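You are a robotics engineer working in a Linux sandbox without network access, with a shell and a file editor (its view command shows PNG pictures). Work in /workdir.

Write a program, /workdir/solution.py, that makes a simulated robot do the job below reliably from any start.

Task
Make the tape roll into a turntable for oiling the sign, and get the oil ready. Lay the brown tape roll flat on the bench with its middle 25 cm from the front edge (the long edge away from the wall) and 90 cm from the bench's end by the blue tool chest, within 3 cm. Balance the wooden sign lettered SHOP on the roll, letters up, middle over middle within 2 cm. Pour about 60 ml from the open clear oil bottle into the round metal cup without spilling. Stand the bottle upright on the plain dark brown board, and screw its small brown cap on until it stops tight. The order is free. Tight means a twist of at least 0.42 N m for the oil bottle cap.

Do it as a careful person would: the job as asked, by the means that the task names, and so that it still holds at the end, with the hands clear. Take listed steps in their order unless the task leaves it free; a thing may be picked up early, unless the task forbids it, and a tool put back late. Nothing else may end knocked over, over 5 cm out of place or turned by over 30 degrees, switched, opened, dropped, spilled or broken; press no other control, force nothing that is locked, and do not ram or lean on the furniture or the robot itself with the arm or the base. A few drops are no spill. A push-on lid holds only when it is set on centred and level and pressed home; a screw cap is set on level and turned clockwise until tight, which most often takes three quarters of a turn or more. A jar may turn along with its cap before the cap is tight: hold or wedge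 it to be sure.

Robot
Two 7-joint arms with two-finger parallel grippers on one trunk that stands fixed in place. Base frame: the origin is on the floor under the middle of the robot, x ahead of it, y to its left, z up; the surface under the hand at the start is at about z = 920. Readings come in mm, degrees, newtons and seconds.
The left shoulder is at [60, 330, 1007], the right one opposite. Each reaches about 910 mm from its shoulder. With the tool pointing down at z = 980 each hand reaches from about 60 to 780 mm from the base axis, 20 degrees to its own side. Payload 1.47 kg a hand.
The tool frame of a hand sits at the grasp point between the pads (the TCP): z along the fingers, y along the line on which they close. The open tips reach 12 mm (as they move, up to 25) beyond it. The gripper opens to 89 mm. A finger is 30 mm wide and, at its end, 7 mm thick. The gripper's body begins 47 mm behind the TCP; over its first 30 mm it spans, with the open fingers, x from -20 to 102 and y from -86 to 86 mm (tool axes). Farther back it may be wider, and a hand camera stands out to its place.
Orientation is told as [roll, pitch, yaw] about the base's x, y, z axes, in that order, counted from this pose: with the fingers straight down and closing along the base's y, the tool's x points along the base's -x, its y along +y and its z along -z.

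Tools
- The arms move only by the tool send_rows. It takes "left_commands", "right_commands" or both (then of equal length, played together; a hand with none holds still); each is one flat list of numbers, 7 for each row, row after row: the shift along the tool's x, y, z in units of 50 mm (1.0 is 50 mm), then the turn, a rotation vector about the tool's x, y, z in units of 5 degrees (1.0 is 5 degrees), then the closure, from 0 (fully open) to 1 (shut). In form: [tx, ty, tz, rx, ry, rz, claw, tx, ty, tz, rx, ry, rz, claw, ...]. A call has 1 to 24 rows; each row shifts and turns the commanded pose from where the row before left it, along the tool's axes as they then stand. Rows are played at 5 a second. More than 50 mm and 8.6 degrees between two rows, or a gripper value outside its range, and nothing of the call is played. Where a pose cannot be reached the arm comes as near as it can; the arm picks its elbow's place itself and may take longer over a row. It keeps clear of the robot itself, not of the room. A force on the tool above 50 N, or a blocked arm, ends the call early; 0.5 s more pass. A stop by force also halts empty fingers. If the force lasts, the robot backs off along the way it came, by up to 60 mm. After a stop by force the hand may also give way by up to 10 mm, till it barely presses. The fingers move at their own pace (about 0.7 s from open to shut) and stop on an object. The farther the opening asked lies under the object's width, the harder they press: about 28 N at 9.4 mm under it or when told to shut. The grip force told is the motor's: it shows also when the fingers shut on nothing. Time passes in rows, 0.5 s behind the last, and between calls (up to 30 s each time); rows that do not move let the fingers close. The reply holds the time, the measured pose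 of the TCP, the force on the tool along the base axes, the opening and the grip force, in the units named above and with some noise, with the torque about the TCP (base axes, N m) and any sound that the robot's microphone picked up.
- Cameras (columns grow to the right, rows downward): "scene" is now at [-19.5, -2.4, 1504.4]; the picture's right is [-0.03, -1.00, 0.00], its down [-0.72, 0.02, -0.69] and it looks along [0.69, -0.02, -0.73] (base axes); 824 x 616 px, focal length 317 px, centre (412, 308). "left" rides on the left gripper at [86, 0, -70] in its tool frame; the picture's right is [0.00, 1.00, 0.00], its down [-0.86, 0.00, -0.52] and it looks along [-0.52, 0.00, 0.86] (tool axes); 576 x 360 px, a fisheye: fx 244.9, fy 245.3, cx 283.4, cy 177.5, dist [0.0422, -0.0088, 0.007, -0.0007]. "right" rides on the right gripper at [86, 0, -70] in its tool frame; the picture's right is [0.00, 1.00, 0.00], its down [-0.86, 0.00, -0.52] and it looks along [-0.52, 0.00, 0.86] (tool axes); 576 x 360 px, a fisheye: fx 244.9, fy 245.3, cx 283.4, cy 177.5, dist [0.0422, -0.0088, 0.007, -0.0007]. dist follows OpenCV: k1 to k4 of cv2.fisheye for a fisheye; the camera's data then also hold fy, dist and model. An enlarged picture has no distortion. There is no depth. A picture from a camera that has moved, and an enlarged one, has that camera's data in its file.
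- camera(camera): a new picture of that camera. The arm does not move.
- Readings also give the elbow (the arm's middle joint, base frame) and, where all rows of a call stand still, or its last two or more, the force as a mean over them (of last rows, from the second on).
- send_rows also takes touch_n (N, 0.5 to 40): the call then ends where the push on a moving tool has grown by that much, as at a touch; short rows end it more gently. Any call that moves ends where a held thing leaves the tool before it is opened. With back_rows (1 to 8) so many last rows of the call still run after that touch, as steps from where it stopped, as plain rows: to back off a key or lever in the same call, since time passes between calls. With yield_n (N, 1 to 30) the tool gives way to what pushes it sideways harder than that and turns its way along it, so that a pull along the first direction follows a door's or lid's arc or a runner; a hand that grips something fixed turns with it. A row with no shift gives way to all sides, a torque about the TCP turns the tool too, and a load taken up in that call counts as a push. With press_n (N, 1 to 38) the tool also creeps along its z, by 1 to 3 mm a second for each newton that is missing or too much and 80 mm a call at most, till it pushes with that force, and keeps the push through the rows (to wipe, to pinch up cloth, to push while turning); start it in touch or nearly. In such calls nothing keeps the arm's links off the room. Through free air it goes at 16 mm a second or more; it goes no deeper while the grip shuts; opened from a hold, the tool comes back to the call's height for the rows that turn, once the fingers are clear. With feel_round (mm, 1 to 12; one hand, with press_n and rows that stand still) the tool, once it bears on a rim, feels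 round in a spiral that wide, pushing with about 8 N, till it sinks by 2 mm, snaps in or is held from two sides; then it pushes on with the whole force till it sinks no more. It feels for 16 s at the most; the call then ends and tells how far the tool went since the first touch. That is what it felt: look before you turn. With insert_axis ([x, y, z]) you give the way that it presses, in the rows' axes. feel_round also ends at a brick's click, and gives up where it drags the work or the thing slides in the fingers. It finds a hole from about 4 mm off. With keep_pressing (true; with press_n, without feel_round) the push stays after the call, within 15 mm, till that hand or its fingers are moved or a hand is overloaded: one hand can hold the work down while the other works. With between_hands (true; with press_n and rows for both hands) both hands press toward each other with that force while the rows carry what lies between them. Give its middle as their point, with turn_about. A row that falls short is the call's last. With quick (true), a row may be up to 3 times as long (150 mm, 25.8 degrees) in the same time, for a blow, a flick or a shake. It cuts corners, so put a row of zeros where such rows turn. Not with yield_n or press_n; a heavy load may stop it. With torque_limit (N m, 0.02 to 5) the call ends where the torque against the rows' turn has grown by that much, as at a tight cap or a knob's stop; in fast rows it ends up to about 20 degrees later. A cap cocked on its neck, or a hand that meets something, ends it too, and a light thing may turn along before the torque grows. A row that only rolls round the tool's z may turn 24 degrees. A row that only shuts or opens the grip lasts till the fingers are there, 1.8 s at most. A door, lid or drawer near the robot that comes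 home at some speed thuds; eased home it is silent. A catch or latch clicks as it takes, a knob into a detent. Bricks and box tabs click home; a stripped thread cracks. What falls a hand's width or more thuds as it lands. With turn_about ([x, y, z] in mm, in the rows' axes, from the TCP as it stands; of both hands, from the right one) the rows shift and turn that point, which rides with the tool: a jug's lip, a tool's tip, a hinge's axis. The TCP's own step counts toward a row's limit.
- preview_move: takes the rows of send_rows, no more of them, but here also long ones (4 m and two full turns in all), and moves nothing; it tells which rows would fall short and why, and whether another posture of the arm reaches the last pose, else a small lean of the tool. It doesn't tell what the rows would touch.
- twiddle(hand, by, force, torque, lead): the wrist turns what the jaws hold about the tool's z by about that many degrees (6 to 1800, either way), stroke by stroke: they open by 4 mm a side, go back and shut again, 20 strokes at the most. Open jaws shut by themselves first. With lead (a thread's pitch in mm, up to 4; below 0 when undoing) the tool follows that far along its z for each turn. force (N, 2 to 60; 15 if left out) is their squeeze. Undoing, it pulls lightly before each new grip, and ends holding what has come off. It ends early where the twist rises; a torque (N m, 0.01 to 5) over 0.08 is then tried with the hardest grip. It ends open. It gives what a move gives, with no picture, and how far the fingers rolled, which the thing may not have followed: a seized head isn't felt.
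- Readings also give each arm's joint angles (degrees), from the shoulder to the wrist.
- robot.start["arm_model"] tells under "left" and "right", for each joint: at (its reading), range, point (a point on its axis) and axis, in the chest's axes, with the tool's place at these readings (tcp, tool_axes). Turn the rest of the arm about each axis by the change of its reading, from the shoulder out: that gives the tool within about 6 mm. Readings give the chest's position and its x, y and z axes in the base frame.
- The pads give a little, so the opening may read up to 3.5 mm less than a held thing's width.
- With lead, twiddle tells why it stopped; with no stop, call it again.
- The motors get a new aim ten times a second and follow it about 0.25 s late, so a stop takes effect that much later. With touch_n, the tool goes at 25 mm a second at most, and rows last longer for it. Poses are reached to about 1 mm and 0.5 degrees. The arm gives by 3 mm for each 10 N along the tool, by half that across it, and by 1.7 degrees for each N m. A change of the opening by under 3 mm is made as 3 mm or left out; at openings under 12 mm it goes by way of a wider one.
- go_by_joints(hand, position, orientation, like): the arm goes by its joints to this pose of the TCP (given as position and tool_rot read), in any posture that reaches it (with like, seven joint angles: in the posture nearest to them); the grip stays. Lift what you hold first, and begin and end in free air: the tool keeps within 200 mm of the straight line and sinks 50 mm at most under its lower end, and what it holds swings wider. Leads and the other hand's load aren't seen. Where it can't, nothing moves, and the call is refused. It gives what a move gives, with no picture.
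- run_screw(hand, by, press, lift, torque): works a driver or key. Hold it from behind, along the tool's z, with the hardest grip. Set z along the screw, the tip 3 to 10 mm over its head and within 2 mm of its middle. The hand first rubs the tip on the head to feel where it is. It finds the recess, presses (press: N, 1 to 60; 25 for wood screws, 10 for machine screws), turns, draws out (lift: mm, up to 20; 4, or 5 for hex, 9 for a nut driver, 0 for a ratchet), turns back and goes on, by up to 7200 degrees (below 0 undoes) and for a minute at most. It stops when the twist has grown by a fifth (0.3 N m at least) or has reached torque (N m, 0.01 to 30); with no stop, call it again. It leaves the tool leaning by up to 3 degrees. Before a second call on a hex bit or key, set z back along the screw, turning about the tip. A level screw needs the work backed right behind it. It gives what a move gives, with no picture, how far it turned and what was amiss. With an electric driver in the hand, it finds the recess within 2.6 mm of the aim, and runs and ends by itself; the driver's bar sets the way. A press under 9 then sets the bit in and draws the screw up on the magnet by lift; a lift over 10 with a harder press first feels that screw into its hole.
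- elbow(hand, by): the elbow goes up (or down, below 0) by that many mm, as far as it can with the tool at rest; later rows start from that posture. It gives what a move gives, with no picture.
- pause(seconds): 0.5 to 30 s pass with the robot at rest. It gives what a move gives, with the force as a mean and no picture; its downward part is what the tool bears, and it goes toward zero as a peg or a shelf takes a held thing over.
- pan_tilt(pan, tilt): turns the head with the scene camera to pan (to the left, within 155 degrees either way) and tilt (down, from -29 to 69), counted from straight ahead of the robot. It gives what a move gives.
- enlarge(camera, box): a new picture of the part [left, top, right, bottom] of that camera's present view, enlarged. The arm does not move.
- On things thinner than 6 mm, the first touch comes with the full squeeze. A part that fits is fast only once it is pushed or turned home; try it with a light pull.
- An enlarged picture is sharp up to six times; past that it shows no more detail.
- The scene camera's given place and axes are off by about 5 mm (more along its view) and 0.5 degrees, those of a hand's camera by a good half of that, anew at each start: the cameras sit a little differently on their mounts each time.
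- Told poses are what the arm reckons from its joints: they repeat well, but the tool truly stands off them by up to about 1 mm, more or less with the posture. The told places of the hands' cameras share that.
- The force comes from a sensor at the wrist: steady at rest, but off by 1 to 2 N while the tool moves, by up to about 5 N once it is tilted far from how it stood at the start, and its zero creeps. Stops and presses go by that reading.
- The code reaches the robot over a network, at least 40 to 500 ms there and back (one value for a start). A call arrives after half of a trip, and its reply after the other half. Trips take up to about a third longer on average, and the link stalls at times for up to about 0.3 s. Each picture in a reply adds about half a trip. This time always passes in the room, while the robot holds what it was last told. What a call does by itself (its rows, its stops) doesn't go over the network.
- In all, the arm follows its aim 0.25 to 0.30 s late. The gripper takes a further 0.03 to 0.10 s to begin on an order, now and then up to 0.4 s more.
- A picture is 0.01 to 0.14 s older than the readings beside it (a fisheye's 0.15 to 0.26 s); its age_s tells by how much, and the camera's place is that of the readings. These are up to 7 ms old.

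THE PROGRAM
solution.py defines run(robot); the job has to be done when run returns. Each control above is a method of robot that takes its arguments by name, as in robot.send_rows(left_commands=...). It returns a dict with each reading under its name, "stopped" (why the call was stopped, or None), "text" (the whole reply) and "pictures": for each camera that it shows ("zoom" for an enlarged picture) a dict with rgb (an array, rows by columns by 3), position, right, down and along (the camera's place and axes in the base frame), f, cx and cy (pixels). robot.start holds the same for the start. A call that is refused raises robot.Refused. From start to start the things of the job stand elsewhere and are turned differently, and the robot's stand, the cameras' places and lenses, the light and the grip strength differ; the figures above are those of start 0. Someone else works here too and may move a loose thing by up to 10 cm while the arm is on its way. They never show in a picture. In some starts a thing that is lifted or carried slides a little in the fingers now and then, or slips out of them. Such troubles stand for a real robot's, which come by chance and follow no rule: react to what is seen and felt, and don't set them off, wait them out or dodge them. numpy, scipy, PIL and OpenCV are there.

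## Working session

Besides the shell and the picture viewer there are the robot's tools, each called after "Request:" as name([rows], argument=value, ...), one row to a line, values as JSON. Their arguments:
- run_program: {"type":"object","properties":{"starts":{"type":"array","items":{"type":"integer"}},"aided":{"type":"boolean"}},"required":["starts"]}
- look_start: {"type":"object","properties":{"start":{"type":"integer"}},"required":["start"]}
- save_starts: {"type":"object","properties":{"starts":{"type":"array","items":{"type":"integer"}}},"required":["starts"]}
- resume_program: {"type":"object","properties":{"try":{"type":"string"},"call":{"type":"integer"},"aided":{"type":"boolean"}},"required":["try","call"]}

Start 0 reads:
time: 0.0
left_position: [387.3, 58.0, 1198.7]
left_tool_rot: [-0.2, 0.1, 0.0]
left_ft_force: [0.0, 0.0, 0.0]
left_torque: [0.0, 0.0, 0.0]
left_finger_gap: 88.7
left_grip_force: 0.1
left_joint angles: [34.0, -4.7, 5.2, 83.5, 0.6, 101.1, -140.7]
left_elbow: [81.0, 310.0, 1303.0]
right_position: [317.8, -228.9, 1224.1]
right_tool_rot: [0.0, 0.0, 0.0]
right_ft_force: [0.0, 0.0, 0.0]
right_torque: [0.0, 0.0, 0.0]
right_finger_gap: 88.7
right_grip_force: 0.1
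right_joint angles: [69.3, -35.4, -25.1, 100.1, -15.4, 112.0, -137.5]
right_elbow: [33.9, -461.0, 1273.2]
chest position: [-0.1, -0.1, 1007.2]
chest axes: [[1.0, -0.0002, 0.0], [0.0002, 1.0, 0.0], [0.0, 0.0, 1.0]]
head pan, tilt: [-1.7, 46.5]
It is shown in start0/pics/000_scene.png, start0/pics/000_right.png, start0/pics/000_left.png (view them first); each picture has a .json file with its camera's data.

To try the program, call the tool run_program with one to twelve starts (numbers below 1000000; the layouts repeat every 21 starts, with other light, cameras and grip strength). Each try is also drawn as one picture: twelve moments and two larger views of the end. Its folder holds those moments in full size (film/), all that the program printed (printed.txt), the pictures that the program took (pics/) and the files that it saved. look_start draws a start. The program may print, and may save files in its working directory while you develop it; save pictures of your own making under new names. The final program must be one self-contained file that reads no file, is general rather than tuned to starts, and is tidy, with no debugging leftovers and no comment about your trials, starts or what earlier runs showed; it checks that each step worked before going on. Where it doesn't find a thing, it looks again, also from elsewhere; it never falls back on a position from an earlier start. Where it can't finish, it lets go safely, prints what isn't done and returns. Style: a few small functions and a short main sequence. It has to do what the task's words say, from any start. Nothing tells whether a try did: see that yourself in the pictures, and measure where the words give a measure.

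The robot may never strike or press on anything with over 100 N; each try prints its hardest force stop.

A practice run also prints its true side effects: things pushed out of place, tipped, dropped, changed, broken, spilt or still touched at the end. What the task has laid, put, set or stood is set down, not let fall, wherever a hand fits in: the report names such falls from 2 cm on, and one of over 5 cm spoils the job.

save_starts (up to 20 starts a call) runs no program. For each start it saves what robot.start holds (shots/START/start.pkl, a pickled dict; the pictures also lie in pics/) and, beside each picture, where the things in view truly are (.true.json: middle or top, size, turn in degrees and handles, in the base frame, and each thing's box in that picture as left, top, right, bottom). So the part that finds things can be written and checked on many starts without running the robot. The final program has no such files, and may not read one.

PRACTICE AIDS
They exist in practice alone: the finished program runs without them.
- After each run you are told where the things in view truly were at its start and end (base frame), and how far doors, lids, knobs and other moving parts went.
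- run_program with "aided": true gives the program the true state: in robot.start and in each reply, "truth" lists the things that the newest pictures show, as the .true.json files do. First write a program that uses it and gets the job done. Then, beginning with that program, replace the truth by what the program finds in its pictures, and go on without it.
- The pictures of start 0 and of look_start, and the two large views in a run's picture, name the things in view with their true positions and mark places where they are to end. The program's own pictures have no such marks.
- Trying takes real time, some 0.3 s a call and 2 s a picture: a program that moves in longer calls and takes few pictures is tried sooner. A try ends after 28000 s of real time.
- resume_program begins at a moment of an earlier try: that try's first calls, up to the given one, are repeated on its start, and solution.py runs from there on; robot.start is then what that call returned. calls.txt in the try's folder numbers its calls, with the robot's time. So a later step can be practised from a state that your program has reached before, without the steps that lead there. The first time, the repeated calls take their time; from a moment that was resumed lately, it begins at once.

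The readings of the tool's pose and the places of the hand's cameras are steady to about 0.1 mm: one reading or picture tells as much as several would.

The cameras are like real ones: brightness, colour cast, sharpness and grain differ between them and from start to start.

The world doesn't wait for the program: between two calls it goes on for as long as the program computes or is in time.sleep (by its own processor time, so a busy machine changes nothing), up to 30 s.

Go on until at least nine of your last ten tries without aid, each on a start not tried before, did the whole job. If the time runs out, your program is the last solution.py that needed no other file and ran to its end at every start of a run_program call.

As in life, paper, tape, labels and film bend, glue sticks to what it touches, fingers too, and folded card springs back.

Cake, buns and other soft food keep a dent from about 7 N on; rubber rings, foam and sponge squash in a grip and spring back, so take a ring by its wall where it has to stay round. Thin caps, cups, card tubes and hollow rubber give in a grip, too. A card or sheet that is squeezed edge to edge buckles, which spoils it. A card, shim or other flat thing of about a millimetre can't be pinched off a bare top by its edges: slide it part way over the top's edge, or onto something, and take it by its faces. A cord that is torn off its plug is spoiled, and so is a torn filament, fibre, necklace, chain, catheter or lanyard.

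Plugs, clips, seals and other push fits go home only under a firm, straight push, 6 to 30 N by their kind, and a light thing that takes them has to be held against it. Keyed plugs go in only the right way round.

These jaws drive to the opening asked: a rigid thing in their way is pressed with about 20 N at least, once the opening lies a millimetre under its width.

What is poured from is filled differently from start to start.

```bash
cd /workdir; ls -laR . | head -50; cat start0/pics/*.json; nproc; free -g; python3 -c "import cv2, scipy, numpy; print(cv2.__version__, scipy.__version__, numpy.__version__)"
```

```text
.:
total 16
drwxr-xr-x  4 agent agent 4096 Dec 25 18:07 .
drwxr-xr-x 22 root  root  4096 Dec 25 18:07 ..
drwxr-xr-x  2 agent agent 4096 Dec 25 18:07 pics
drwxr-xr-x  3 agent agent 4096 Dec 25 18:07 start0

./pics:
total 8
drwxr-xr-x 2 agent agent 4096 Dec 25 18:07 .
drwxr-xr-x 4 agent agent 4096 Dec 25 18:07 ..

./start0:
total 12
drwxr-xr-x 3 agent agent 4096 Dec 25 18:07 .
drwxr-xr-x 4 agent agent 4096 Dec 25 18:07 ..
drwxr-xr-x 2 agent agent 4096 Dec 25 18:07 pics

./start0/pics:
total 1424
drwxr-xr-x 2 agent agent   4096 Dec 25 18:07 .
drwxr-xr-x 3 agent agent   4096 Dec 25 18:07 ..
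-rw-r--r-- 1 agent agent    270 Jan  1  1970 000_left.json
-rw-r--r-- 1 agent agent 304009 Jan  1  1970 000_left.png
-rw-r--r-- 1 agent agent    268 Jan  1  1970 000_right.json
-rw-r--r-- 1 agent agent 328502 Jan  1  1970 000_right.png
-rw-r--r-- 1 agent agent    196 Jan  1  1970 000_scene.json
-rw-r--r-- 1 agent agent 795226 Jan  1  1970 000_scene.png
{"position": [300.3, 58.4, 1268.6], "right": [-0.0016, 1.0, -0.0025], "down": [0.8567, 0.0026, 0.5158], "along": [0.5158, -0.0013, -0.8567], "f": 244.9, "cx": 283.4, "cy": 177.5, "fy": 245.3, "dist": [0.0422, -0.0088, 0.007, -0.0007], "model": "fisheye", "age_s": 0.235}{"position": [231.0, -228.3, 1294.1], "right": [-0.0013, 1.0, 0.0007], "down": [0.856, 0.0009, 0.5169], "along": [0.5169, 0.0013, -0.856], "f": 244.9, "cx": 283.4, "cy": 177.5, "fy": 245.3, "dist": [0.0422, -0.0088, 0.007, -0.0007], "model": "fisheye", "age_s": 0.227}{"position": [-19.5, -2.4, 1504.4], "right": [-0.0296, -0.9996, 0.0], "down": [-0.7248, 0.0215, -0.6886], "along": [0.6883, -0.0204, -0.7251], "f": 316.6, "cx": 412.0, "cy": 308.0, "age_s": 0.132}2
               total        used        free      shared  buff/cache   available
Mem:               3           0           3           0           0           3
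Swap:              0           0           0
4.12.0 1.16.1 2.3.5
```

View /workdir/start0/pics/000_scene.png

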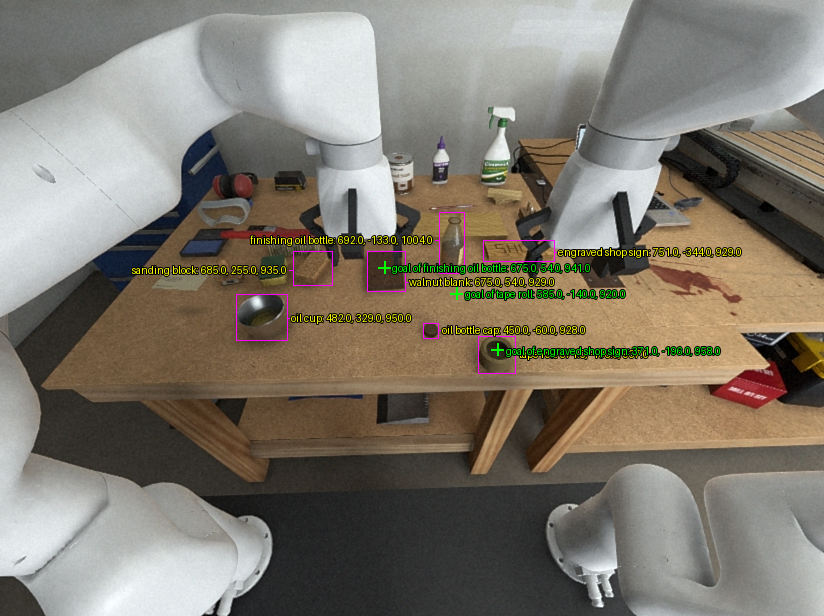

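View /workdir/start0/pics/000_right.png

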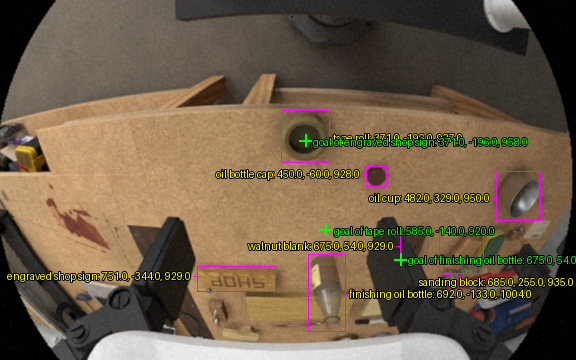

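View /workdir/start0/pics/000_left.png

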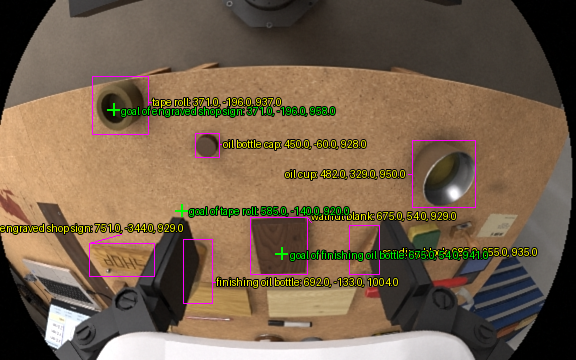

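Request:
save_starts(starts=[0,1,2,3,4,5,6,7,8,9,10,11,12,13,14,15,16,17,18,19])

```text
shots/0: start.pkl, pics/000_scene.true.json, pics/000_right.true.json, pics/000_left.true.json
shots/1: start.pkl, pics/000_scene.true.json, pics/000_right.true.json, pics/000_left.true.json
shots/2: start.pkl, pics/000_scene.true.json, pics/000_right.true.json, pics/000_left.true.json
shots/3: start.pkl, pics/000_scene.true.json, pics/000_right.true.json, pics/000_left.true.json
shots/4: start.pkl, pics/000_scene.true.json, pics/000_right.true.json, pics/000_left.true.json
shots/5: start.pkl, pics/000_scene.true.json, pics/000_right.true.json, pics/000_left.true.json
shots/6: start.pkl, pics/000_scene.true.json, pics/000_right.true.json, pics/000_left.true.json
shots/7: start.pkl, pics/000_scene.true.json, pics/000_right.true.json, pics/000_left.true.json
shots/8: start.pkl, pics/000_scene.true.json, pics/000_right.true.json, pics/000_left.true.json
shots/9: start.pkl, pics/000_scene.true.json, pics/000_right.true.json, pics/000_left.true.json
shots/10: start.pkl, pics/000_scene.true.json, pics/000_right.true.json, pics/000_left.true.json
shots/11: start.pkl, pics/000_scene.true.json, pics/000_right.true.json, pics/000_left.true.json
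shots/12: start.pkl, pics/000_scene.true.json, pics/000_right.true.json, pics/000_left.true.json
shots/13: start.pkl, pics/000_scene.true.json, pics/000_right.true.json, pics/000_left.true.json
shots/14: start.pkl, pics/000_scene.true.json, pics/000_right.true.json, pics/000_left.true.json
shots/15: start.pkl, pics/000_scene.true.json, pics/000_right.true.json, pics/000_left.true.json
shots/16: start.pkl, pics/000_scene.true.json, pics/000_right.true.json, pics/000_left.true.json
shots/17: start.pkl, pics/000_scene.true.json, pics/000_right.true.json, pics/000_left.true.json
shots/18: start.pkl, pics/000_scene.true.json, pics/000_right.true.json, pics/000_left.true.json
start 19: the simulator could not run this start; take another
```

Request:
save_starts(starts=[20])

```text
start 20: the simulator could not run this start; take another
```

```bash
cd /workdir; ls shots shots/0 shots/0/pics; cat shots/0/pics/000_scene.true.json; echo; python3 -c "
import pickle
d=pickle.load(open('shots/0/start.pkl','rb'))
for k,v in d.items():
    if k=='pictures':
        for c,p in v.items(): print(c,{a:(b if a!='rgb' else b.shape) for a,b in p.items()})
    else: print(k,repr(v))
"
```

```text
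shots:
0
1
10
11
12
13
14
15
16
17
18
2
3
4
5
6
7
8
9

shots/0:
pics
start.pkl

shots/0/pics:
000_left.json
000_left.png
000_left.true.json
000_right.json
000_right.png
000_right.true.json
000_scene.json
000_scene.png
000_scene.true.json
{"time_s": 0.0, "things": [{"name": "tape roll", "centre": [371.0, -196.0, 937.0], "size": [72.0, 72.0, 35.0], "yaw": 95.0, "tilt": 0, "foot_top_z": [920.0, 955.0], "box": [478, 336, 515, 373]}, {"name": "bench wing top", "top": [820.0, 130.0, 920.0], "size": [1200.0, 900.0], "yaw": -90.0}, {"name": "engraved shop sign", "centre": [751.0, -344.0, 929.0], "size": [190.0, 75.0, 18.0], "yaw": -90.0, "tilt": 0, "foot_top_z": [920.0, 938.0], "box": [483, 240, 554, 261]}, {"name": "finishing oil bottle", "centre": [692.0, -133.0, 1004.0], "size": [62.0, 62.0, 168.0], "yaw": 15.0, "tilt": 0, "foot_top_z": [920.0, 1088.0], "box": [439, 212, 464, 273]}, {"name": "oil cup", "centre": [482.0, 329.0, 950.0], "size": [104.0, 101.0, 60.0], "yaw": 3.0, "tilt": 0, "foot_top_z": [920.0, 980.0], "box": [236, 294, 287, 340]}, {"name": "walnut blank", "centre": [675.0, 54.0, 929.0], "size": [150.0, 100.0, 18.0], "yaw": 4.0, "tilt": 0, "foot_top_z": [920.0, 938.0], "box": [367, 251, 405, 291]}, {"name": "oil bottle cap", "centre": [450.0, -60.0, 928.0], "size": [34.0, 34.0, 16.0], "yaw": -90.0, "tilt": 0, "foot_top_z": [920.0, 936.0], "box": [423, 323, 438, 338]}, {"name": "sanding block", "centre": [685.0, 255.0, 935.0], "size": [110.0, 62.0, 30.0], "yaw": -18.0, "tilt": 0, "foot_top_z": [920.0, 950.0], "box": [293, 251, 332, 285]}]}
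stopped None
text 'time: 0.0\nleft_position: [387.3, 58.0, 1198.7]\nleft_tool_rot: [-0.2, 0.1, 0.0]\nleft_ft_force: [0.0, 0.0, 0.0]\nleft_torque: [0.0, 0.0, 0.0]\nleft_finger_gap: 88.7\nleft_grip_force: 0.1\nleft_joint angles: [34.0, -4.7, 5.2, 83.5, 0.6, 101.1, -140.7]\nleft_elbow: [81.0, 310.0, 1303.0]\nright_position: [317.8, -228.9, 1224.1]\nright_tool_rot: [0.0, 0.0, 0.0]\nright_ft_force: [0.0, 0.0, 0.0]\nright_torque: [0.0, 0.0, 0.0]\nright_finger_gap: 88.7\nright_grip_force: 0.1\nright_joint angles: [69.3, -35.4, -25.1, 100.1, -15.4, 112.0, -137.5]\nright_elbow: [33.9, -461.0, 1273.2]\nchest position: [-0.1, -0.1, 1007.2]\nchest axes: [[1.0, -0.0002, 0.0], [0.0002, 1.0, 0.0], [0.0, 0.0, 1.0]]\nhead pan, tilt: [-1.7, 46.5]'
time 0.0
left_position [387.3, 58.0, 1198.7]
left_tool_rot [-0.2, 0.1, 0.0]
left_ft_force [0.0, 0.0, 0.0]
left_torque [0.0, 0.0, 0.0]
left_finger_gap 88.7
left_grip_force 0.1
left_joint angles [34.0, -4.7, 5.2, 83.5, 0.6, 101.1, -140.7]
left_elbow [81.0, 310.0, 1303.0]
right_position [317.8, -228.9, 1224.1]
right_tool_rot [0.0, 0.0, 0.0]
right_ft_force [0.0, 0.0, 0.0]
right_torque [0.0, 0.0, 0.0]
right_finger_gap 88.7
right_grip_force 0.1
right_joint angles [69.3, -35.4, -25.1, 100.1, -15.4, 112.0, -137.5]
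right_elbow [33.9, -461.0, 1273.2]
chest position [-0.1, -0.1, 1007.2]
chest axes [[1.0, -0.0002, 0.0], [0.0002, 1.0, 0.0], [0.0, 0.0, 1.0]]
head pan, tilt [-1.7, 46.5]
scene {'position': array([ -19.5,   -2.4, 1504.4]), 'right': array([-0.0296, -0.9996,  0.    ]), 'down': array([-0.7248,  0.0215, -0.6886]), 'along': array([ 0.6883, -0.0204, -0.7251]), 'f': 316.6, 'cx': 412.0, 'cy': 308.0, 'age_s': 0.132, 'rgb': (616, 824, 3)}
right {'position': array([ 231. , -228.3, 1294.1]), 'right': array([-1.3e-03,  1.0e+00,  7.0e-04]), 'down': array([0.856 , 0.0009, 0.5169]), 'along': array([ 0.5169,  0.0013, -0.856 ]), 'f': 244.9, 'cx': 283.4, 'cy': 177.5, 'fy': 245.3, 'dist': array([ 0.0422, -0.0088,  0.007 , -0.0007]), 'model': 'fisheye', 'age_s': 0.227, 'rgb': (360, 576, 3)}
left {'position': array([ 300.3,   58.4, 1268.6]), 'right': array([-0.0016,  1.    , -0.0025]), 'down': array([0.8567, 0.0026, 0.5158]), 'along': array([ 0.5158, -0.0013, -0.8567]), 'f': 244.9, 'cx': 283.4, 'cy': 177.5, 'fy': 245.3, 'dist': array([ 0.0422, -0.0088,  0.007 , -0.0007]), 'model': 'fisheye', 'age_s': 0.235, 'rgb': (360, 576, 3)}
arm_model {'left': {'at': [34.0, -4.73, 5.21, 83.54, 0.61, 101.13, -140.66], 'range': [[-175.0, 175.0], [-116.0, 118.0], [-175.0, 175.0], [-3.0, 181.0], [-175.0, 175.0], [-95.0, 178.0], [-175.0, 175.0]], 'point': [[60.0, 330.0, 0.0], [60.0, 330.0, 0.0], [40.0, 343.5, 292.0], [80.5, 310.4, 296.3], [328.6, 106.8, 438.7], [328.6, 106.8, 438.7], [387.3, 58.4, 341.7]], 'axis': [[0.0, 0.0, -1.0], [0.5591, 0.8291, 0.0], [0.0683, -0.0461, -0.9966], [0.6318, 0.7751, 0.0075], [-0.7595, 0.621, -0.1937], [0.6334, 0.7738, -0.0029], [0.0013, 0.0027, 1.0]], 'slides': [False, False, False, False, False, False, False], 'tcp': [387.1, 58.0, 191.9], 'tool_axes': [[-1.0, -0.0007, 0.0013],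 [-0.0007, 1.0, -0.0027], [-0.0013, -0.0027, -1.0]]}, 'right': {'at': [69.34, -35.43, -25.11, 100.05, -15.4, 112.01, -137.48], 'range': [[-175.0, 175.0], [-116.0, 118.0], [-175.0, 175.0], [-3.0, 181.0], [-175.0, 175.0], [-95.0, 178.0], [-175.0, 175.0]], 'point': [[60.0, -330.0, 0.0], [60.0, -330.0, 0.0], [0.1, -488.9, 238.7], [34.6, -460.5, 266.3], [261.8, -279.9, 463.9], [261.8, -279.9, 463.9], [317.8, -228.5, 366.9]], 'axis': [[0.0, 0.0, 1.0], [-0.9357, 0.3528, 0.0], [-0.2045, -0.5424, 0.8148], [-0.7252, 0.6431, 0.246], [0.6831, 0.627, 0.3746], [-0.6762, 0.7367, -0.0002], [0.0, -0.0002, -1.0]], 'slides': [False, False, False, False, False, False, False], 'tcp': [317.8, -228.5, 217.1], 'tool_axes': [[-1.0, -0.0004, 0.0], [-0.0004, 1.0, -0.0002], [0.0, -0.0002, -1.0]]}}
```

Request:
save_starts(starts=[19,20,21,40,41])

```text
start 19: the simulator could not run this start; take another
start 20: the simulator could not run this start; take another
shots/21: start.pkl, pics/000_scene.true.json, pics/000_right.true.json, pics/000_left.true.json
start 40: the simulator could not run this start; take another
start 41: the simulator could not run this start; take another
```

```bash
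cd /workdir; python3 -c "
import json,pickle
for s in list(range(19))+[21]:
    d=pickle.load(open(f'shots/{s}/start.pkl','rb'))
    th={}
    for c in ['scene','left','right']:
        for t in json.load(open(f'shots/{s}/pics/000_{c}.true.json'))['things']: th[t['name']]=t
    print('==',s,d['left_position'],d['left_tool_rot'],d['right_position'],d['right_tool_rot'],d['head pan, tilt'],d['chest position'],d['pictures']['scene']['f'],d['pictures']['scene']['position'])
    for n,t in sorted(th.items()): print('   ',n,t.get('centre',t.get('top')),t['size'],t['yaw'],t.get('tilt'))
"
python3 -c "
import pickle,numpy as np,cv2
ims=[pickle.load(open(f'/workdir/shots/{s}/start.pkl','rb'))['pictures']['scene']['rgb'] for s in range(19)]
for k in range(0,19,4):
    g=[i[60:480] for i in ims[k:k+4]]
    while len(g)<4: g.append(g[-1]*0)
    m=np.vstack([np.hstack(g[:2]),np.hstack(g[2:])])
    cv2.imwrite(f'/workdir/pics/m{k}.png',m[...,::-1])
"
```

```text
== 0 [387.3, 58.0, 1198.7] [-0.2, 0.1, 0.0] [317.8, -228.9, 1224.1] [0.0, 0.0, 0.0] [-1.7, 46.5] [-0.1, -0.1, 1007.2] 316.6 [ -19.5   -2.4 1504.4]
    bench wing top [820.0, 130.0, 920.0] [1200.0, 900.0] -90.0 None
    engraved shop sign [751.0, -344.0, 929.0] [190.0, 75.0, 18.0] -90.0 0
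    finishing oil bottle [692.0, -133.0, 1004.0] [62.0, 62.0, 168.0] 15.0 0
    oil bottle cap [450.0, -60.0, 928.0] [34.0, 34.0, 16.0] -90.0 0
    oil cup [482.0, 329.0, 950.0] [104.0, 101.0, 60.0] 3.0 0
    sanding block [685.0, 255.0, 935.0] [110.0, 62.0, 30.0] -18.0 0
    tape roll [371.0, -196.0, 937.0] [72.0, 72.0, 35.0] 95.0 0
    walnut blank [675.0, 54.0, 929.0] [150.0, 100.0, 18.0] 4.0 0
== 1 [383.1, 78.7, 1198.5] [0.1, -0.1, -0.1] [328.1, -214.6, 1261.3] [0.0, -0.2, -0.1] [0.4, 41.8] [-0.0, -0.0, 1007.1] 426.5 [-1.5600e+01  6.0000e-01  1.5113e+03]
    bench wing top [770.0, 180.0, 920.0] [1200.0, 900.0] -90.0 None
    engraved shop sign [596.0, -304.0, 929.0] [190.0, 75.0, 18.0] -90.0 0
    finishing oil bottle [412.0, -115.0, 1004.0] [62.0, 62.0, 168.0] 153.0 0
    oil bottle cap [400.0, -10.0, 928.0] [34.0, 34.0, 16.0] -90.0 0
    oil cup [470.0, 414.0, 950.0] [104.0, 101.0, 60.0] 22.0 0
    sanding block [635.0, 305.0, 935.0] [110.0, 62.0, 30.0] -18.0 0
    tape roll [380.0, -229.0, 937.0] [72.0, 72.0, 35.0] 2.0 0
    walnut blank [599.0, 80.0, 929.0] [150.0, 100.0, 18.0] -68.0 0
== 2 [315.0, 60.3, 1247.4] [0.0, 0.0, 0.0] [287.7, -142.4, 1294.0] [0.0, 0.1, -0.2] [-10.8, 45.5] [-0.1, -0.1, 1007.0] 394.6 [ -20.1  -15.5 1505.7]
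    bench wing top [770.0, 180.0, 920.0] [1200.0, 900.0] -90.0 None
    engraved shop sign [630.0, -367.0, 929.0] [190.0, 75.0, 18.0] -90.0 0
    finishing oil bottle [318.0, 9.0, 1004.0] [62.0, 62.0, 168.0] 89.0 0
    oil bottle cap [400.0, -10.0, 928.0] [34.0, 34.0, 16.0] -90.0 0
    oil cup [393.0, 227.0, 950.0] [104.0, 101.0, 60.0] -173.0 0
    tape roll [517.0, -258.0, 937.0] [72.0, 72.0, 35.0] 96.0 0
    walnut blank [552.0, 69.0, 929.0] [150.0, 100.0, 18.0] 87.0 0
== 3 [307.3, 89.8, 1264.7] [0.0, 0.0, -0.1] [283.8, -148.5, 1316.4] [0.0, 0.0, 0.0] [-7.0, 44.4] [-0.0, 0.0, 1006.7] 324.6 [ -18.2  -10.2 1507.4]
    bench wing top [820.0, 130.0, 920.0] [1200.0, 900.0] -90.0 None
    engraved shop sign [735.0, -363.0, 929.0] [190.0, 75.0, 18.0] -90.0 0
    finishing oil bottle [455.0, 38.0, 1004.0] [62.0, 62.0, 168.0] -30.0 0
    oil bottle cap [450.0, -60.0, 928.0] [34.0, 34.0, 16.0] -90.0 0
    oil cup [527.0, 365.0, 950.0] [104.0, 101.0, 60.0] 7.0 0
    tape roll [439.0, -153.0, 937.0] [72.0, 72.0, 35.0] 90.0 0
    walnut blank [670.0, 115.0, 929.0] [150.0, 100.0, 18.0] -84.0 0
== 4 [311.4, 75.4, 1253.1] [0.0, 0.0, 0.0] [329.7, -210.4, 1243.4] [-0.1, -0.1, 0.0] [11.8, 57.7] [-0.1, 0.1, 1006.9] 334.2 [ -32.4   14.6 1489.3]
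    bench wing top [720.0, 130.0, 920.0] [1200.0, 900.0] -90.0 None
    engraved shop sign [579.0, -316.0, 929.0] [190.0, 75.0, 18.0] -90.0 0
    finishing oil bottle [301.0, 66.0, 1004.0] [62.0, 62.0, 168.0] -18.0 0
    oil bottle cap [350.0, -60.0, 928.0] [34.0, 34.0, 16.0] -90.0 0
    oil cup [430.0, 237.0, 950.0] [104.0, 101.0, 60.0] -132.0 0
    tape roll [363.0, -207.0, 937.0] [72.0, 72.0, 35.0] -95.0 0
    walnut blank [593.0, -8.0, 929.0] [150.0, 100.0, 18.0] -175.0 0
== 5 [372.9, 119.4, 1198.5] [0.1, -0.1, 0.0] [281.1, -154.6, 1291.8] [0.1, -0.1, 0.0] [9.5, 57.3] [-0.1, 0.0, 1006.9] 387.2 [ -31.5   11.9 1489.7]
    bench wing top [720.0, 130.0, 920.0] [1200.0, 900.0] -90.0 None
    engraved shop sign [442.0, -340.0, 929.0] [190.0, 75.0, 18.0] -90.0 0
    finishing oil bottle [312.0, 157.0, 1004.0] [62.0, 62.0, 168.0] 102.0 0
    oil bottle cap [350.0, -60.0, 928.0] [34.0, 34.0, 16.0] -90.0 0
    oil cup [449.0, 228.0, 950.0] [104.0, 101.0, 60.0] 3.0 0
    sanding block [585.0, 255.0, 935.0] [110.0, 62.0, 30.0] -18.0 0Traceback (most recent call last):
  File "<string>", line 9, in <module>
    for n,t in sorted(th.items()): print('   ',n,t.get('centre',t.get('top')),t['size'],t['yaw'],t.get('tilt'))
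                                                                              ~^^^^^^^^
KeyError: 'size'
```

```bash
cd /workdir; python3 -c "
import json,pickle
for s in list(range(5,19))+[21]:
    d=pickle.load(open(f'shots/{s}/start.pkl','rb'))
    th={}
    for c in ['scene','left','right']:
        for t in json.load(open(f'shots/{s}/pics/000_{c}.true.json'))['things']: th[t['name']]=t
    print('==',s,d['left_position'],d['right_position'],d['head pan, tilt'],d['pictures']['scene']['f'],d['pictures']['left']['f'])
    for n,t in sorted(th.items()): print('   ',n,t.get('centre',t.get('top')),t.get('size',t),t.get('yaw'),t.get('tilt'))
"
```

```text
== 5 [372.9, 119.4, 1198.5] [281.1, -154.6, 1291.8] [9.5, 57.3] 387.2 244.9
    bench wing top [720.0, 130.0, 920.0] [1200.0, 900.0] -90.0 None
    engraved shop sign [442.0, -340.0, 929.0] [190.0, 75.0, 18.0] -90.0 0
    finishing oil bottle [312.0, 157.0, 1004.0] [62.0, 62.0, 168.0] 102.0 0
    oil bottle cap [350.0, -60.0, 928.0] [34.0, 34.0, 16.0] -90.0 0
    oil cup [449.0, 228.0, 950.0] [104.0, 101.0, 60.0] 3.0 0
    sanding block [585.0, 255.0, 935.0] [110.0, 62.0, 30.0] -18.0 0
    sponge [575.0, 365.0, 936.0] {'name': 'sponge', 'centre': [575.0, 365.0, 936.0], 'corners': [[625.0, 344.0, 949.0], [613.0, 403.0, 923.0], [525.0, 386.0, 923.0], [537.0, 327.0, 937.0]], 'top_z': 952.0, 'box': [455, 195, 486, 233]} None None
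    tape roll [343.0, -356.0, 937.0] [72.0, 72.0, 35.0] -6.0 0
    walnut blank [609.0, -21.0, 929.0] [150.0, 100.0, 18.0] -8.0 0
== 6 [294.6, 124.3, 1290.5] [337.8, -197.3, 1264.6] [8.8, 56.6] 316.0 244.9
    bench wing top [770.0, 130.0, 920.0] [1200.0, 900.0] -90.0 None
    engraved shop sign [714.0, -183.0, 929.0] [190.0, 75.0, 18.0] -90.0 0
    finishing oil bottle [437.0, 31.0, 1004.0] [62.0, 62.0, 168.0] -77.0 0
    oil bottle cap [400.0, -60.0, 928.0] [34.0, 34.0, 16.0] -90.0 0
    oil cup [476.0, 374.0, 950.0] [104.0, 101.0, 60.0] -110.0 0
    tape roll [489.0, -270.0, 937.0] [72.0, 72.0, 35.0] 6.0 0
    walnut blank [612.0, 70.0, 929.0] [150.0, 100.0, 18.0] 141.0 0
== 7 [282.3, 151.4, 1286.0] [351.1, -174.4, 1243.8] [4.5, 57.9] 312.2 244.9
    bench wing top [720.0, 180.0, 920.0] [1200.0, 900.0] -90.0 None
    engraved shop sign [663.0, -159.0, 929.0] [190.0, 75.0, 18.0] -90.0 0
    finishing oil bottle [425.0, 121.0, 1004.0] [62.0, 62.0, 168.0] 164.0 0
    oil bottle cap [350.0, -10.0, 928.0] [34.0, 34.0, 16.0] -90.0 0
    oil cup [376.0, 400.0, 950.0] [104.0, 101.0, 60.0] 37.0 0
    tape roll [482.0, -234.0, 937.0] [72.0, 72.0, 35.0] 96.0 0
    walnut blank [575.0, 92.0, 929.0] [150.0, 100.0, 18.0] -177.0 0
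== 8 [375.5, 112.3, 1226.5] [273.8, -166.4, 1305.2] [8.6, 46.3] 362.1 244.9
    bench wing top [770.0, 130.0, 920.0] [1200.0, 900.0] -90.0 None
    engraved shop sign [532.0, -314.0, 929.0] [190.0, 75.0, 18.0] -90.0 0
    finishing oil bottle [658.0, -54.0, 1004.0] [62.0, 62.0, 168.0] 65.0 0
    oil bottle cap [400.0, -60.0, 928.0] [34.0, 34.0, 16.0] -90.0 0
    oil cup [486.0, 392.0, 950.0] [104.0, 101.0, 60.0] 30.0 0
    sanding block [635.0, 255.0, 935.0] [110.0, 62.0, 30.0] -18.0 0
    tape roll [320.0, -171.0, 937.0] [72.0, 72.0, 35.0] 179.0 0
    walnut blank [460.0, 158.0, 929.0] [150.0, 100.0, 18.0] 129.0 0
== 9 [357.7, 159.6, 1233.1] [362.5, -147.7, 1199.0] [-5.5, 36.5] 348.5 244.9
    bench wing top [820.0, 130.0, 920.0] [1200.0, 900.0] -90.0 None
    engraved shop sign [734.0, -154.0, 929.0] [190.0, 75.0, 18.0] -90.0 0
    finishing oil bottle [550.0, 252.0, 1004.0] [62.0, 62.0, 168.0] 145.0 0
    oil bottle cap [450.0, -60.0, 928.0] [34.0, 34.0, 16.0] -90.0 0
    oil cup [409.0, 332.0, 950.0] [104.0, 101.0, 60.0] -8.0 0
    tape roll [401.0, -223.0, 937.0] [72.0, 72.0, 35.0] -179.0 0
    walnut blank [721.0, 70.0, 929.0] [150.0, 100.0, 18.0] 13.0 0
== 10 [313.9, 64.7, 1274.9] [289.3, -263.8, 1278.2] [6.0, 41.5] 367.8 244.9
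    bench wing top [770.0, 80.0, 920.0] [1200.0, 900.0] -90.0 None
    engraved shop sign [696.0, -497.0, 929.0] [190.0, 75.0, 18.0] -90.0 0
    finishing oil bottle [401.0, -19.0, 1004.0] [62.0, 62.0, 168.0] 40.0 0
    oil bottle cap [400.0, -110.0, 928.0] [34.0, 34.0, 16.0] -90.0 0
    oil cup [467.0, 250.0, 950.0] [104.0, 101.0, 60.0] -115.0 0
    tape roll [403.0, -346.0, 937.0] [72.0, 72.0, 35.0] 87.0 0
    walnut blank [649.0, 12.0, 929.0] [150.0, 100.0, 18.0] 138.0 0
== 11 [347.6, 180.5, 1222.5] [304.0, -101.6, 1279.7] [1.3, 38.2] 314.9 244.9
    bench wing top [770.0, 180.0, 920.0] [1200.0, 900.0] -90.0 None
    engraved shop sign [708.0, -142.0, 929.0] [190.0, 75.0, 18.0] -90.0 0
    finishing oil bottle [374.0, 188.0, 1004.0] [62.0, 62.0, 168.0] 46.0 0
    oil bottle cap [400.0, -10.0, 928.0] [34.0, 34.0, 16.0] -90.0 0
    oil cup [395.0, 363.0, 950.0] [104.0, 101.0, 60.0] -120.0 0
    sanding block [635.0, 305.0, 935.0] [110.0, 62.0, 30.0] -18.0 0
    tape roll [353.0, -252.0, 937.0] [72.0, 72.0, 35.0] 173.0 0
    walnut blank [674.0, 131.0, 929.0] [150.0, 100.0, 18.0] -88.0 0
== 12 [384.8, 72.6, 1198.6] [327.7, -214.4, 1257.7] [10.0, 50.1] 325.0 244.9
    bench wing top [770.0, 130.0, 920.0] [1200.0, 900.0] -90.0 None
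    engraved shop sign [686.0, -299.0, 929.0] [190.0, 75.0, 18.0] -90.0 0
    finishing oil bottle [358.0, 49.0, 1004.0] [62.0, 62.0, 168.0] 115.0 0
    oil bottle cap [400.0, -60.0, 928.0] [34.0, 34.0, 16.0] -90.0 0
    oil cup [536.0, 3.0, 950.0] [104.0, 101.0, 60.0] 173.0 0
    sanding block [635.0, 255.0, 935.0] [110.0, 62.0, 30.0] -18.0 0
    tape roll [421.0, -229.0, 937.0] [72.0, 72.0, 35.0] -176.0 0
    walnut blank [677.0, -54.0, 929.0] [150.0, 100.0, 18.0] 88.0 0
== 13 [306.0, 95.1, 1259.6] [318.6, -227.5, 1264.9] [4.8, 42.9] 316.0 244.9
    bench wing top [820.0, 130.0, 920.0] [1200.0, 900.0] -90.0 None
    engraved shop sign [692.0, -372.0, 929.0] [190.0, 75.0, 18.0] -90.0 0
    finishing oil bottle [573.0, -19.0, 1004.0] [62.0, 62.0, 168.0] -164.0 0
    oil bottle cap [450.0, -60.0, 928.0] [34.0, 34.0, 16.0] -90.0 0
    oil cup [480.0, 390.0, 950.0] [104.0, 101.0, 60.0] -129.0 0
    tape roll [506.0, -307.0, 937.0] [72.0, 72.0, 35.0] 95.0 0
    walnut blank [753.0, -25.0, 929.0] [150.0, 100.0, 18.0] 88.0 0
== 14 [379.2, 98.2, 1220.4] [349.8, -176.0, 1226.4] [-2.5, 43.9] 324.7 244.9
    bench wing top [820.0, 130.0, 920.0] [1200.0, 900.0] -90.0 None
    engraved shop sign [657.0, -399.0, 929.0] [190.0, 75.0, 18.0] -90.0 0
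    finishing oil bottle [369.0, 167.0, 1004.0] [62.0, 62.0, 168.0] 100.0 0
    oil bottle cap [450.0, -60.0, 928.0] [34.0, 34.0, 16.0] -90.0 0
    oil cup [534.0, 220.0, 950.0] [104.0, 101.0, 60.0] -53.0 0
    sanding block [685.0, 255.0, 935.0] [110.0, 62.0, 30.0] -18.0 0
    tape roll [468.0, -228.0, 937.0] [72.0, 72.0, 35.0] 174.0 0
    walnut blank [690.0, 29.0, 929.0] [150.0, 100.0, 18.0] -119.0 0
== 15 [382.5, 85.0, 1198.8] [268.0, -176.6, 1305.4] [6.6, 43.3] 331.4 244.9
    bench wing top [770.0, 80.0, 920.0] [1200.0, 900.0] -90.0 None
    engraved shop sign [673.0, -298.0, 929.0] [190.0, 75.0, 18.0] -90.0 0
    finishing oil bottle [490.0, 27.0, 1004.0] [62.0, 62.0, 168.0] -153.0 0
    oil bottle cap [400.0, -110.0, 928.0] [34.0, 34.0, 16.0] -90.0 0
    oil cup [492.0, 358.0, 950.0] [104.0, 101.0, 60.0] -66.0 0
    sanding block [635.0, 205.0, 935.0] [110.0, 62.0, 30.0] -18.0 0
    sponge [625.0, 315.0, 936.0] {'name': 'sponge', 'centre': [625.0, 315.0, 936.0], 'corners': [[675.0, 294.0, 949.0], [663.0, 353.0, 923.0], [575.0, 336.0, 923.0], [587.0, 277.0, 937.0]], 'top_z': 952.0, 'box': [437, 211, 467, 247]} None None
    tape roll [457.0, -306.0, 937.0] [72.0, 72.0, 35.0] 176.0 0
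    walnut blank [677.0, 84.0, 929.0] [150.0, 100.0, 18.0] 1.0 0
== 16 [294.9, 123.9, 1294.8] [289.8, -136.9, 1301.0] [-17.7, 49.6] 423.9 244.9
    bench wing top [720.0, 180.0, 920.0] [1200.0, 900.0] -90.0 None
    engraved shop sign [637.0, -71.0, 929.0] [190.0, 75.0, 18.0] -90.0 0
    finishing oil bottle [527.0, 44.0, 1004.0] [62.0, 62.0, 168.0] -167.0 0
    oil bottle cap [350.0, -10.0, 928.0] [34.0, 34.0, 16.0] -90.0 0
    oil cup [324.0, 76.0, 950.0] [104.0, 101.0, 60.0] 94.0 0
    tape roll [370.0, -124.0, 937.0] [72.0, 72.0, 35.0] -93.0 0
    walnut blank [597.0, 164.0, 929.0] [150.0, 100.0, 18.0] -171.0 0
== 17 [363.7, 144.5, 1238.9] [278.0, -158.9, 1294.3] [10.3, 45.8] 404.6 244.9
    bench wing top [770.0, 130.0, 920.0] [1200.0, 900.0] -90.0 None
    engraved shop sign [624.0, -183.0, 929.0] [190.0, 75.0, 18.0] -90.0 0
    finishing oil bottle [528.0, -7.0, 1004.0] [62.0, 62.0, 168.0] -102.0 0
    oil bottle cap [400.0, -60.0, 928.0] [34.0, 34.0, 16.0] -90.0 0
    oil cup [428.0, 327.0, 950.0] [104.0, 101.0, 60.0] 144.0 0
    sanding block [635.0, 255.0, 935.0] [110.0, 62.0, 30.0] -18.0 0
    tape roll [451.0, -207.0, 937.0] [72.0, 72.0, 35.0] -88.0 0
    walnut blank [576.0, 125.0, 929.0] [150.0, 100.0, 18.0] -174.0 0
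== 18 [387.4, 59.6, 1199.1] [280.5, -154.0, 1322.0] [7.5, 52.2] 335.8 244.9
    bench wing top [770.0, 80.0, 920.0] [1200.0, 900.0] -90.0 None
    engraved shop sign [564.0, -390.0, 929.0] [190.0, 75.0, 18.0] -90.0 0
    finishing oil bottle [383.0, 116.0, 1004.0] [62.0, 62.0, 168.0] 7.0 0
    oil bottle cap [400.0, -110.0, 928.0] [34.0, 34.0, 16.0] -90.0 0
    oil cup [419.0, 342.0, 950.0] [104.0, 101.0, 60.0] 101.0 0
    sanding block [635.0, 205.0, 935.0] [110.0, 62.0, 30.0] -18.0 0
    sponge [625.0, 315.0, 936.0] {'name': 'sponge', 'centre': [625.0, 315.0, 936.0], 'corners': [[675.0, 294.0, 949.0], [663.0, 353.0, 923.0], [575.0, 336.0, 923.0], [587.0, 277.0, 937.0]], 'top_z': 952.0, 'box': [430, 206, 459, 240]} None None
    tape roll [375.0, -434.0, 937.0] [72.0, 72.0, 35.0] -179.0 0
    walnut blank [617.0, -21.0, 929.0] [150.0, 100.0, 18.0] -138.0 0
== 21 [380.8, 90.1, 1199.1] [333.7, -204.7, 1228.7] [0.0, 47.1] 334.0 244.9
    bench wing top [820.0, 130.0, 920.0] [1200.0, 900.0] -90.0 None
    engraved shop sign [751.0, -344.0, 929.0] [190.0, 75.0, 18.0] -90.0 0
    finishing oil bottle [692.0, -133.0, 1004.0] [62.0, 62.0, 168.0] 15.0 0
    oil bottle cap [450.0, -60.0, 928.0] [34.0, 34.0, 16.0] -90.0 0
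    oil cup [482.0, 329.0, 950.0] [104.0, 101.0, 60.0] 3.0 0
    sanding block [685.0, 255.0, 935.0] [110.0, 62.0, 30.0] -18.0 0
    tape roll [371.0, -196.0, 937.0] [72.0, 72.0, 35.0] 95.0 0
    walnut blank [675.0, 54.0, 929.0] [150.0, 100.0, 18.0] 4.0 0
```

View /workdir/pics/m0.png

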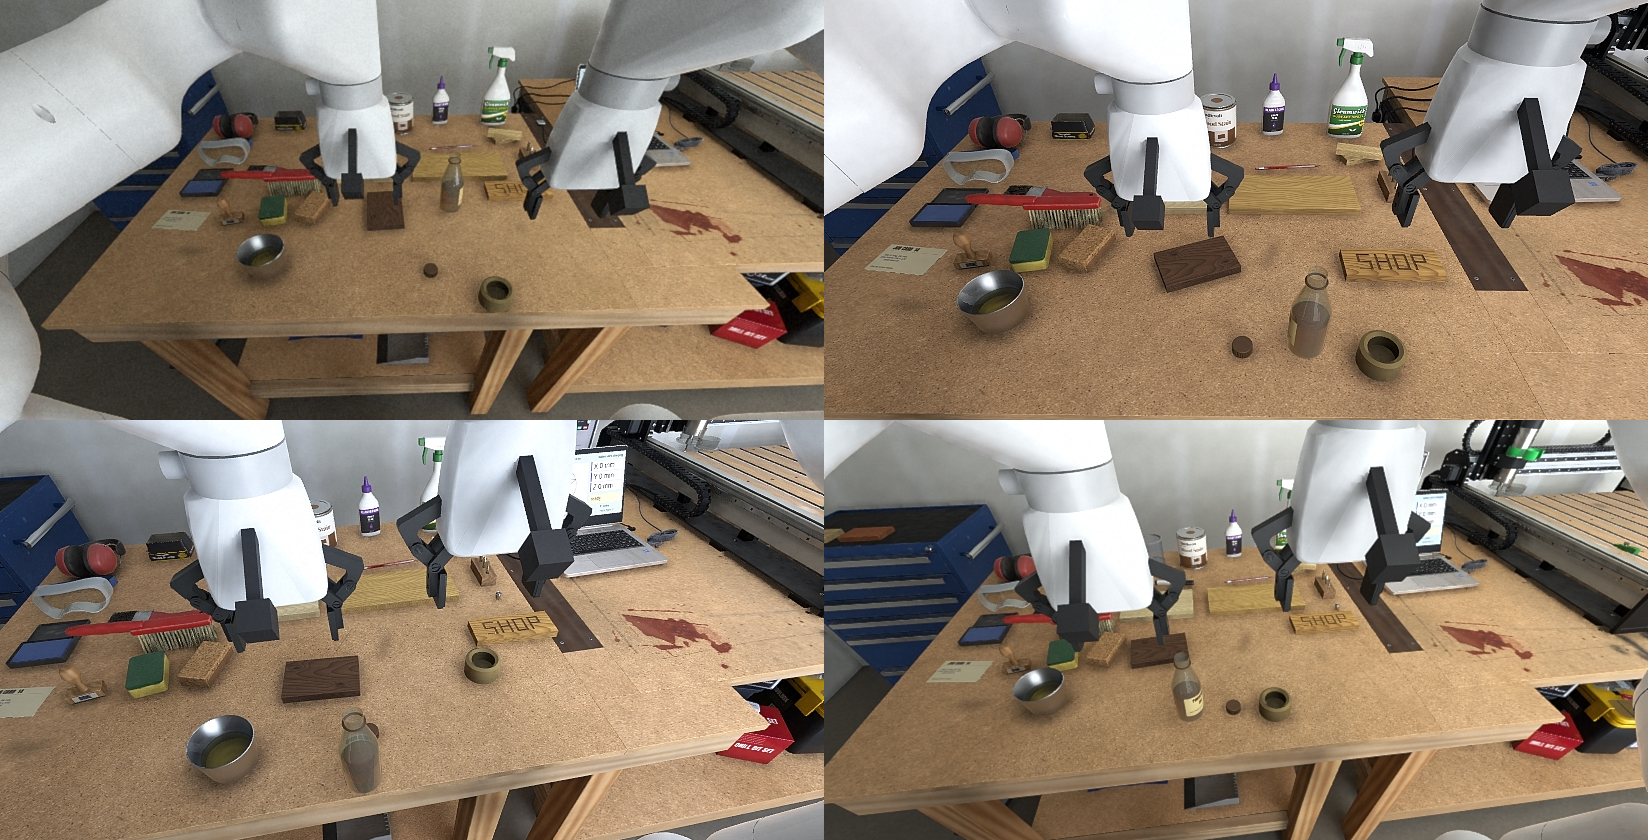

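View /workdir/pics/m4.png

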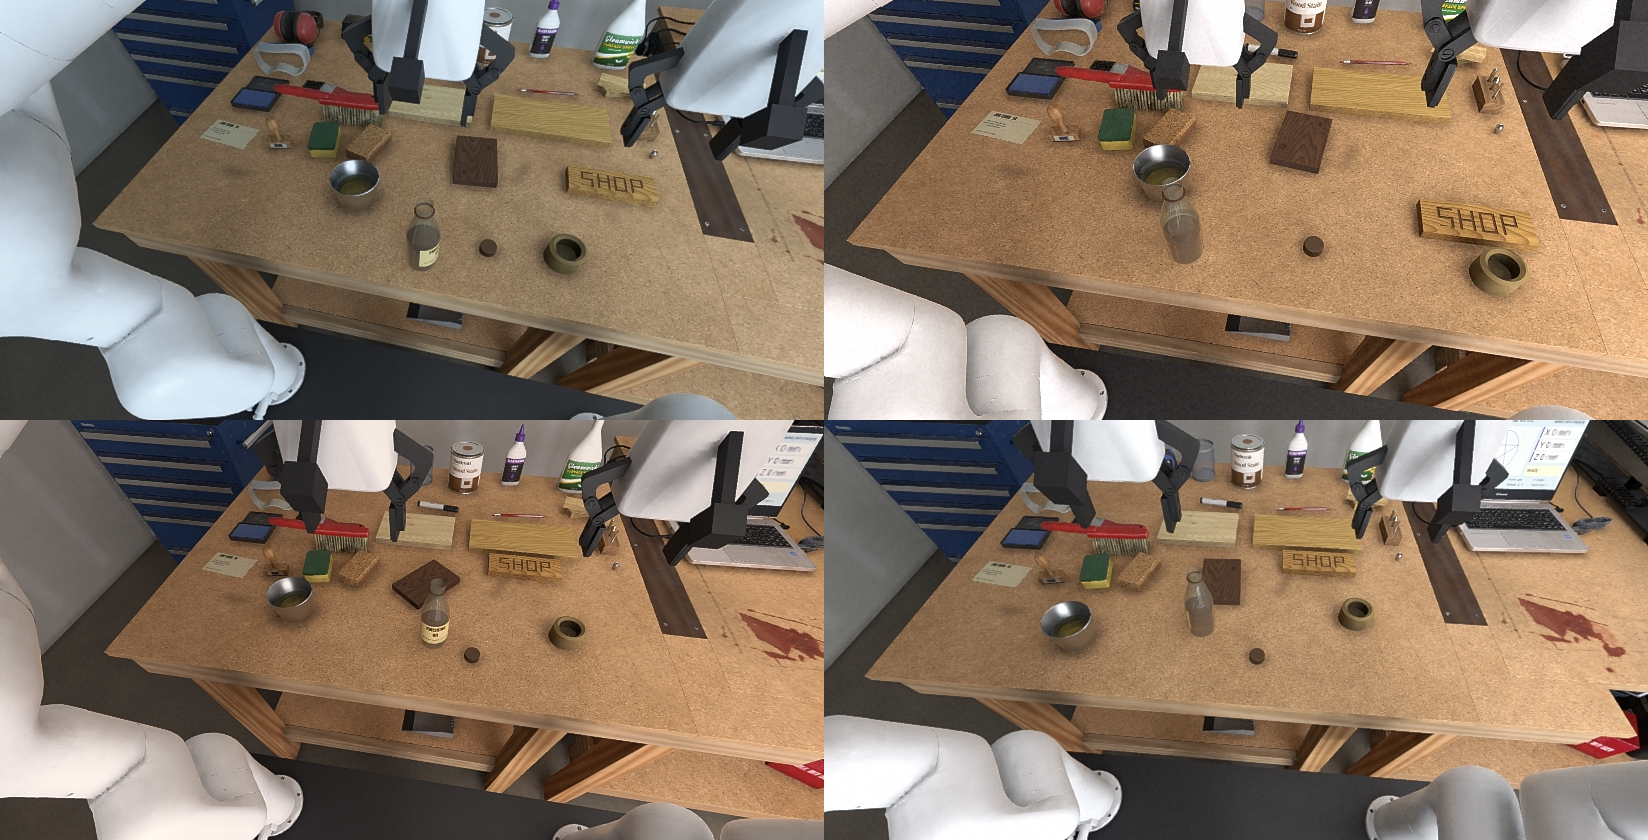

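```bash
mkdir -p /workdir/dev; cd /workdir; cat > dev/base.py <<'EOF'
import numpy as np, cv2, pickle
from scipy.spatial.transform import Rotation as Rot
DOWN = np.diag([-1.0, 1.0, -1.0])
def rot_of(rpy): return Rot.from_euler('xyz', rpy, degrees=True).as_matrix() @ DOWN
def rpy_of(R): return Rot.from_matrix(R @ DOWN).as_euler('xyz', degrees=True)
def pose(r, h): return np.array(r[h+'_position'], float), rot_of(r[h+'_tool_rot'])
def rows_to(p, R, p1, R1, claw, step=45, turn=8, n=None):
    rv = Rot.from_matrix(R.T @ R1).as_rotvec(degrees=True)
    n = n or int(max(1, np.ceil(np.linalg.norm(p1-p)/step), np.ceil(np.linalg.norm(rv)/turn)))
    d = (np.array(p1)-p)/n; out=[]
    dR = Rot.from_rotvec(rv/n, degrees=True).as_matrix()
    for i in range(n):
        out += [*(R.T@d/50), *(rv/n/5), claw]; R = R@dR
    return [float(v) for v in out]
def project(pic, P):
    d = np.atleast_2d(P)-pic['position']
    x,y,z = d@pic['right'], d@pic['down'], d@pic['along']
    if pic.get('model')=='fisheye':
        r=np.hypot(x,y)+1e-9; t=np.arctan2(r,z); k=pic['dist']
        td=t*(1+k[0]*t**2+k[1]*t**4+k[2]*t**6+k[3]*t**8)
        return np.stack([pic['cx']+pic['f']*td*x/r, pic['cy']+pic['fy']*td*y/r],-1)
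    return np.stack([pic['cx']+pic['f']*x/z, pic['cy']+pic['f']*y/z],-1)
EOF
cat dev/base.py > solution.py; cat >> solution.py <<'EOF'
def run(robot):
    r = robot.start
    print(r['truth'])
    pl,Rl = pose(r,'left'); pr,Rr = pose(r,'right')
    r = robot.send_rows(left_commands=rows_to(pl,Rl,np.array([200,620,1250.]),rot_of([0,0,45]),0,n=16), right_commands=rows_to(pr,Rr,np.array([200,-620,1250.]),rot_of([0,0,-45]),0,n=16))
    print(r['text']); print({k:v for k,v in r.items() if k not in('pictures','text','truth')}, list(r['pictures']))
    r = robot.pan_tilt(pan=0, tilt=48)
    print(r['text'], list(r['pictures']))
    pic = robot.camera(camera='scene')['pictures']['scene']
    for t in r['truth']['things'] if isinstance(r['truth'],dict) else r['truth']:
        if 'centre' in t:
            u,v = project(pic, np.array(t['centre']))[0]
            z = robot.enlarge(camera='scene', box=[int(u-68),int(v-51),int(u+68),int(v+51)])
            print(t['name'], {k:(v if k!='rgb' else v.shape) for k,v in z['pictures']['zoom'].items()})
    print(z['text'])
    z = robot.enlarge(camera='scene', box=[206,154,618,462])
    print({k:(v if k!='rgb' else v.shape) for k,v in z['pictures']['zoom'].items()})
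    z = robot.enlarge(camera='left', box=[100,50,400,250])
    print({k:(v if k!='rgb' else v.shape) for k,v in z['pictures']['zoom'].items()})
    for i in range(5):
        r = robot.pause(seconds=1); print(r['time'], r['left_ft_force'], r['left_torque'], r['right_ft_force'])
    print(r['text'])
    print(robot.preview_move(left_commands=[0,0,10,0,0,0,0]))
EOF
```

```text
(no output)
```

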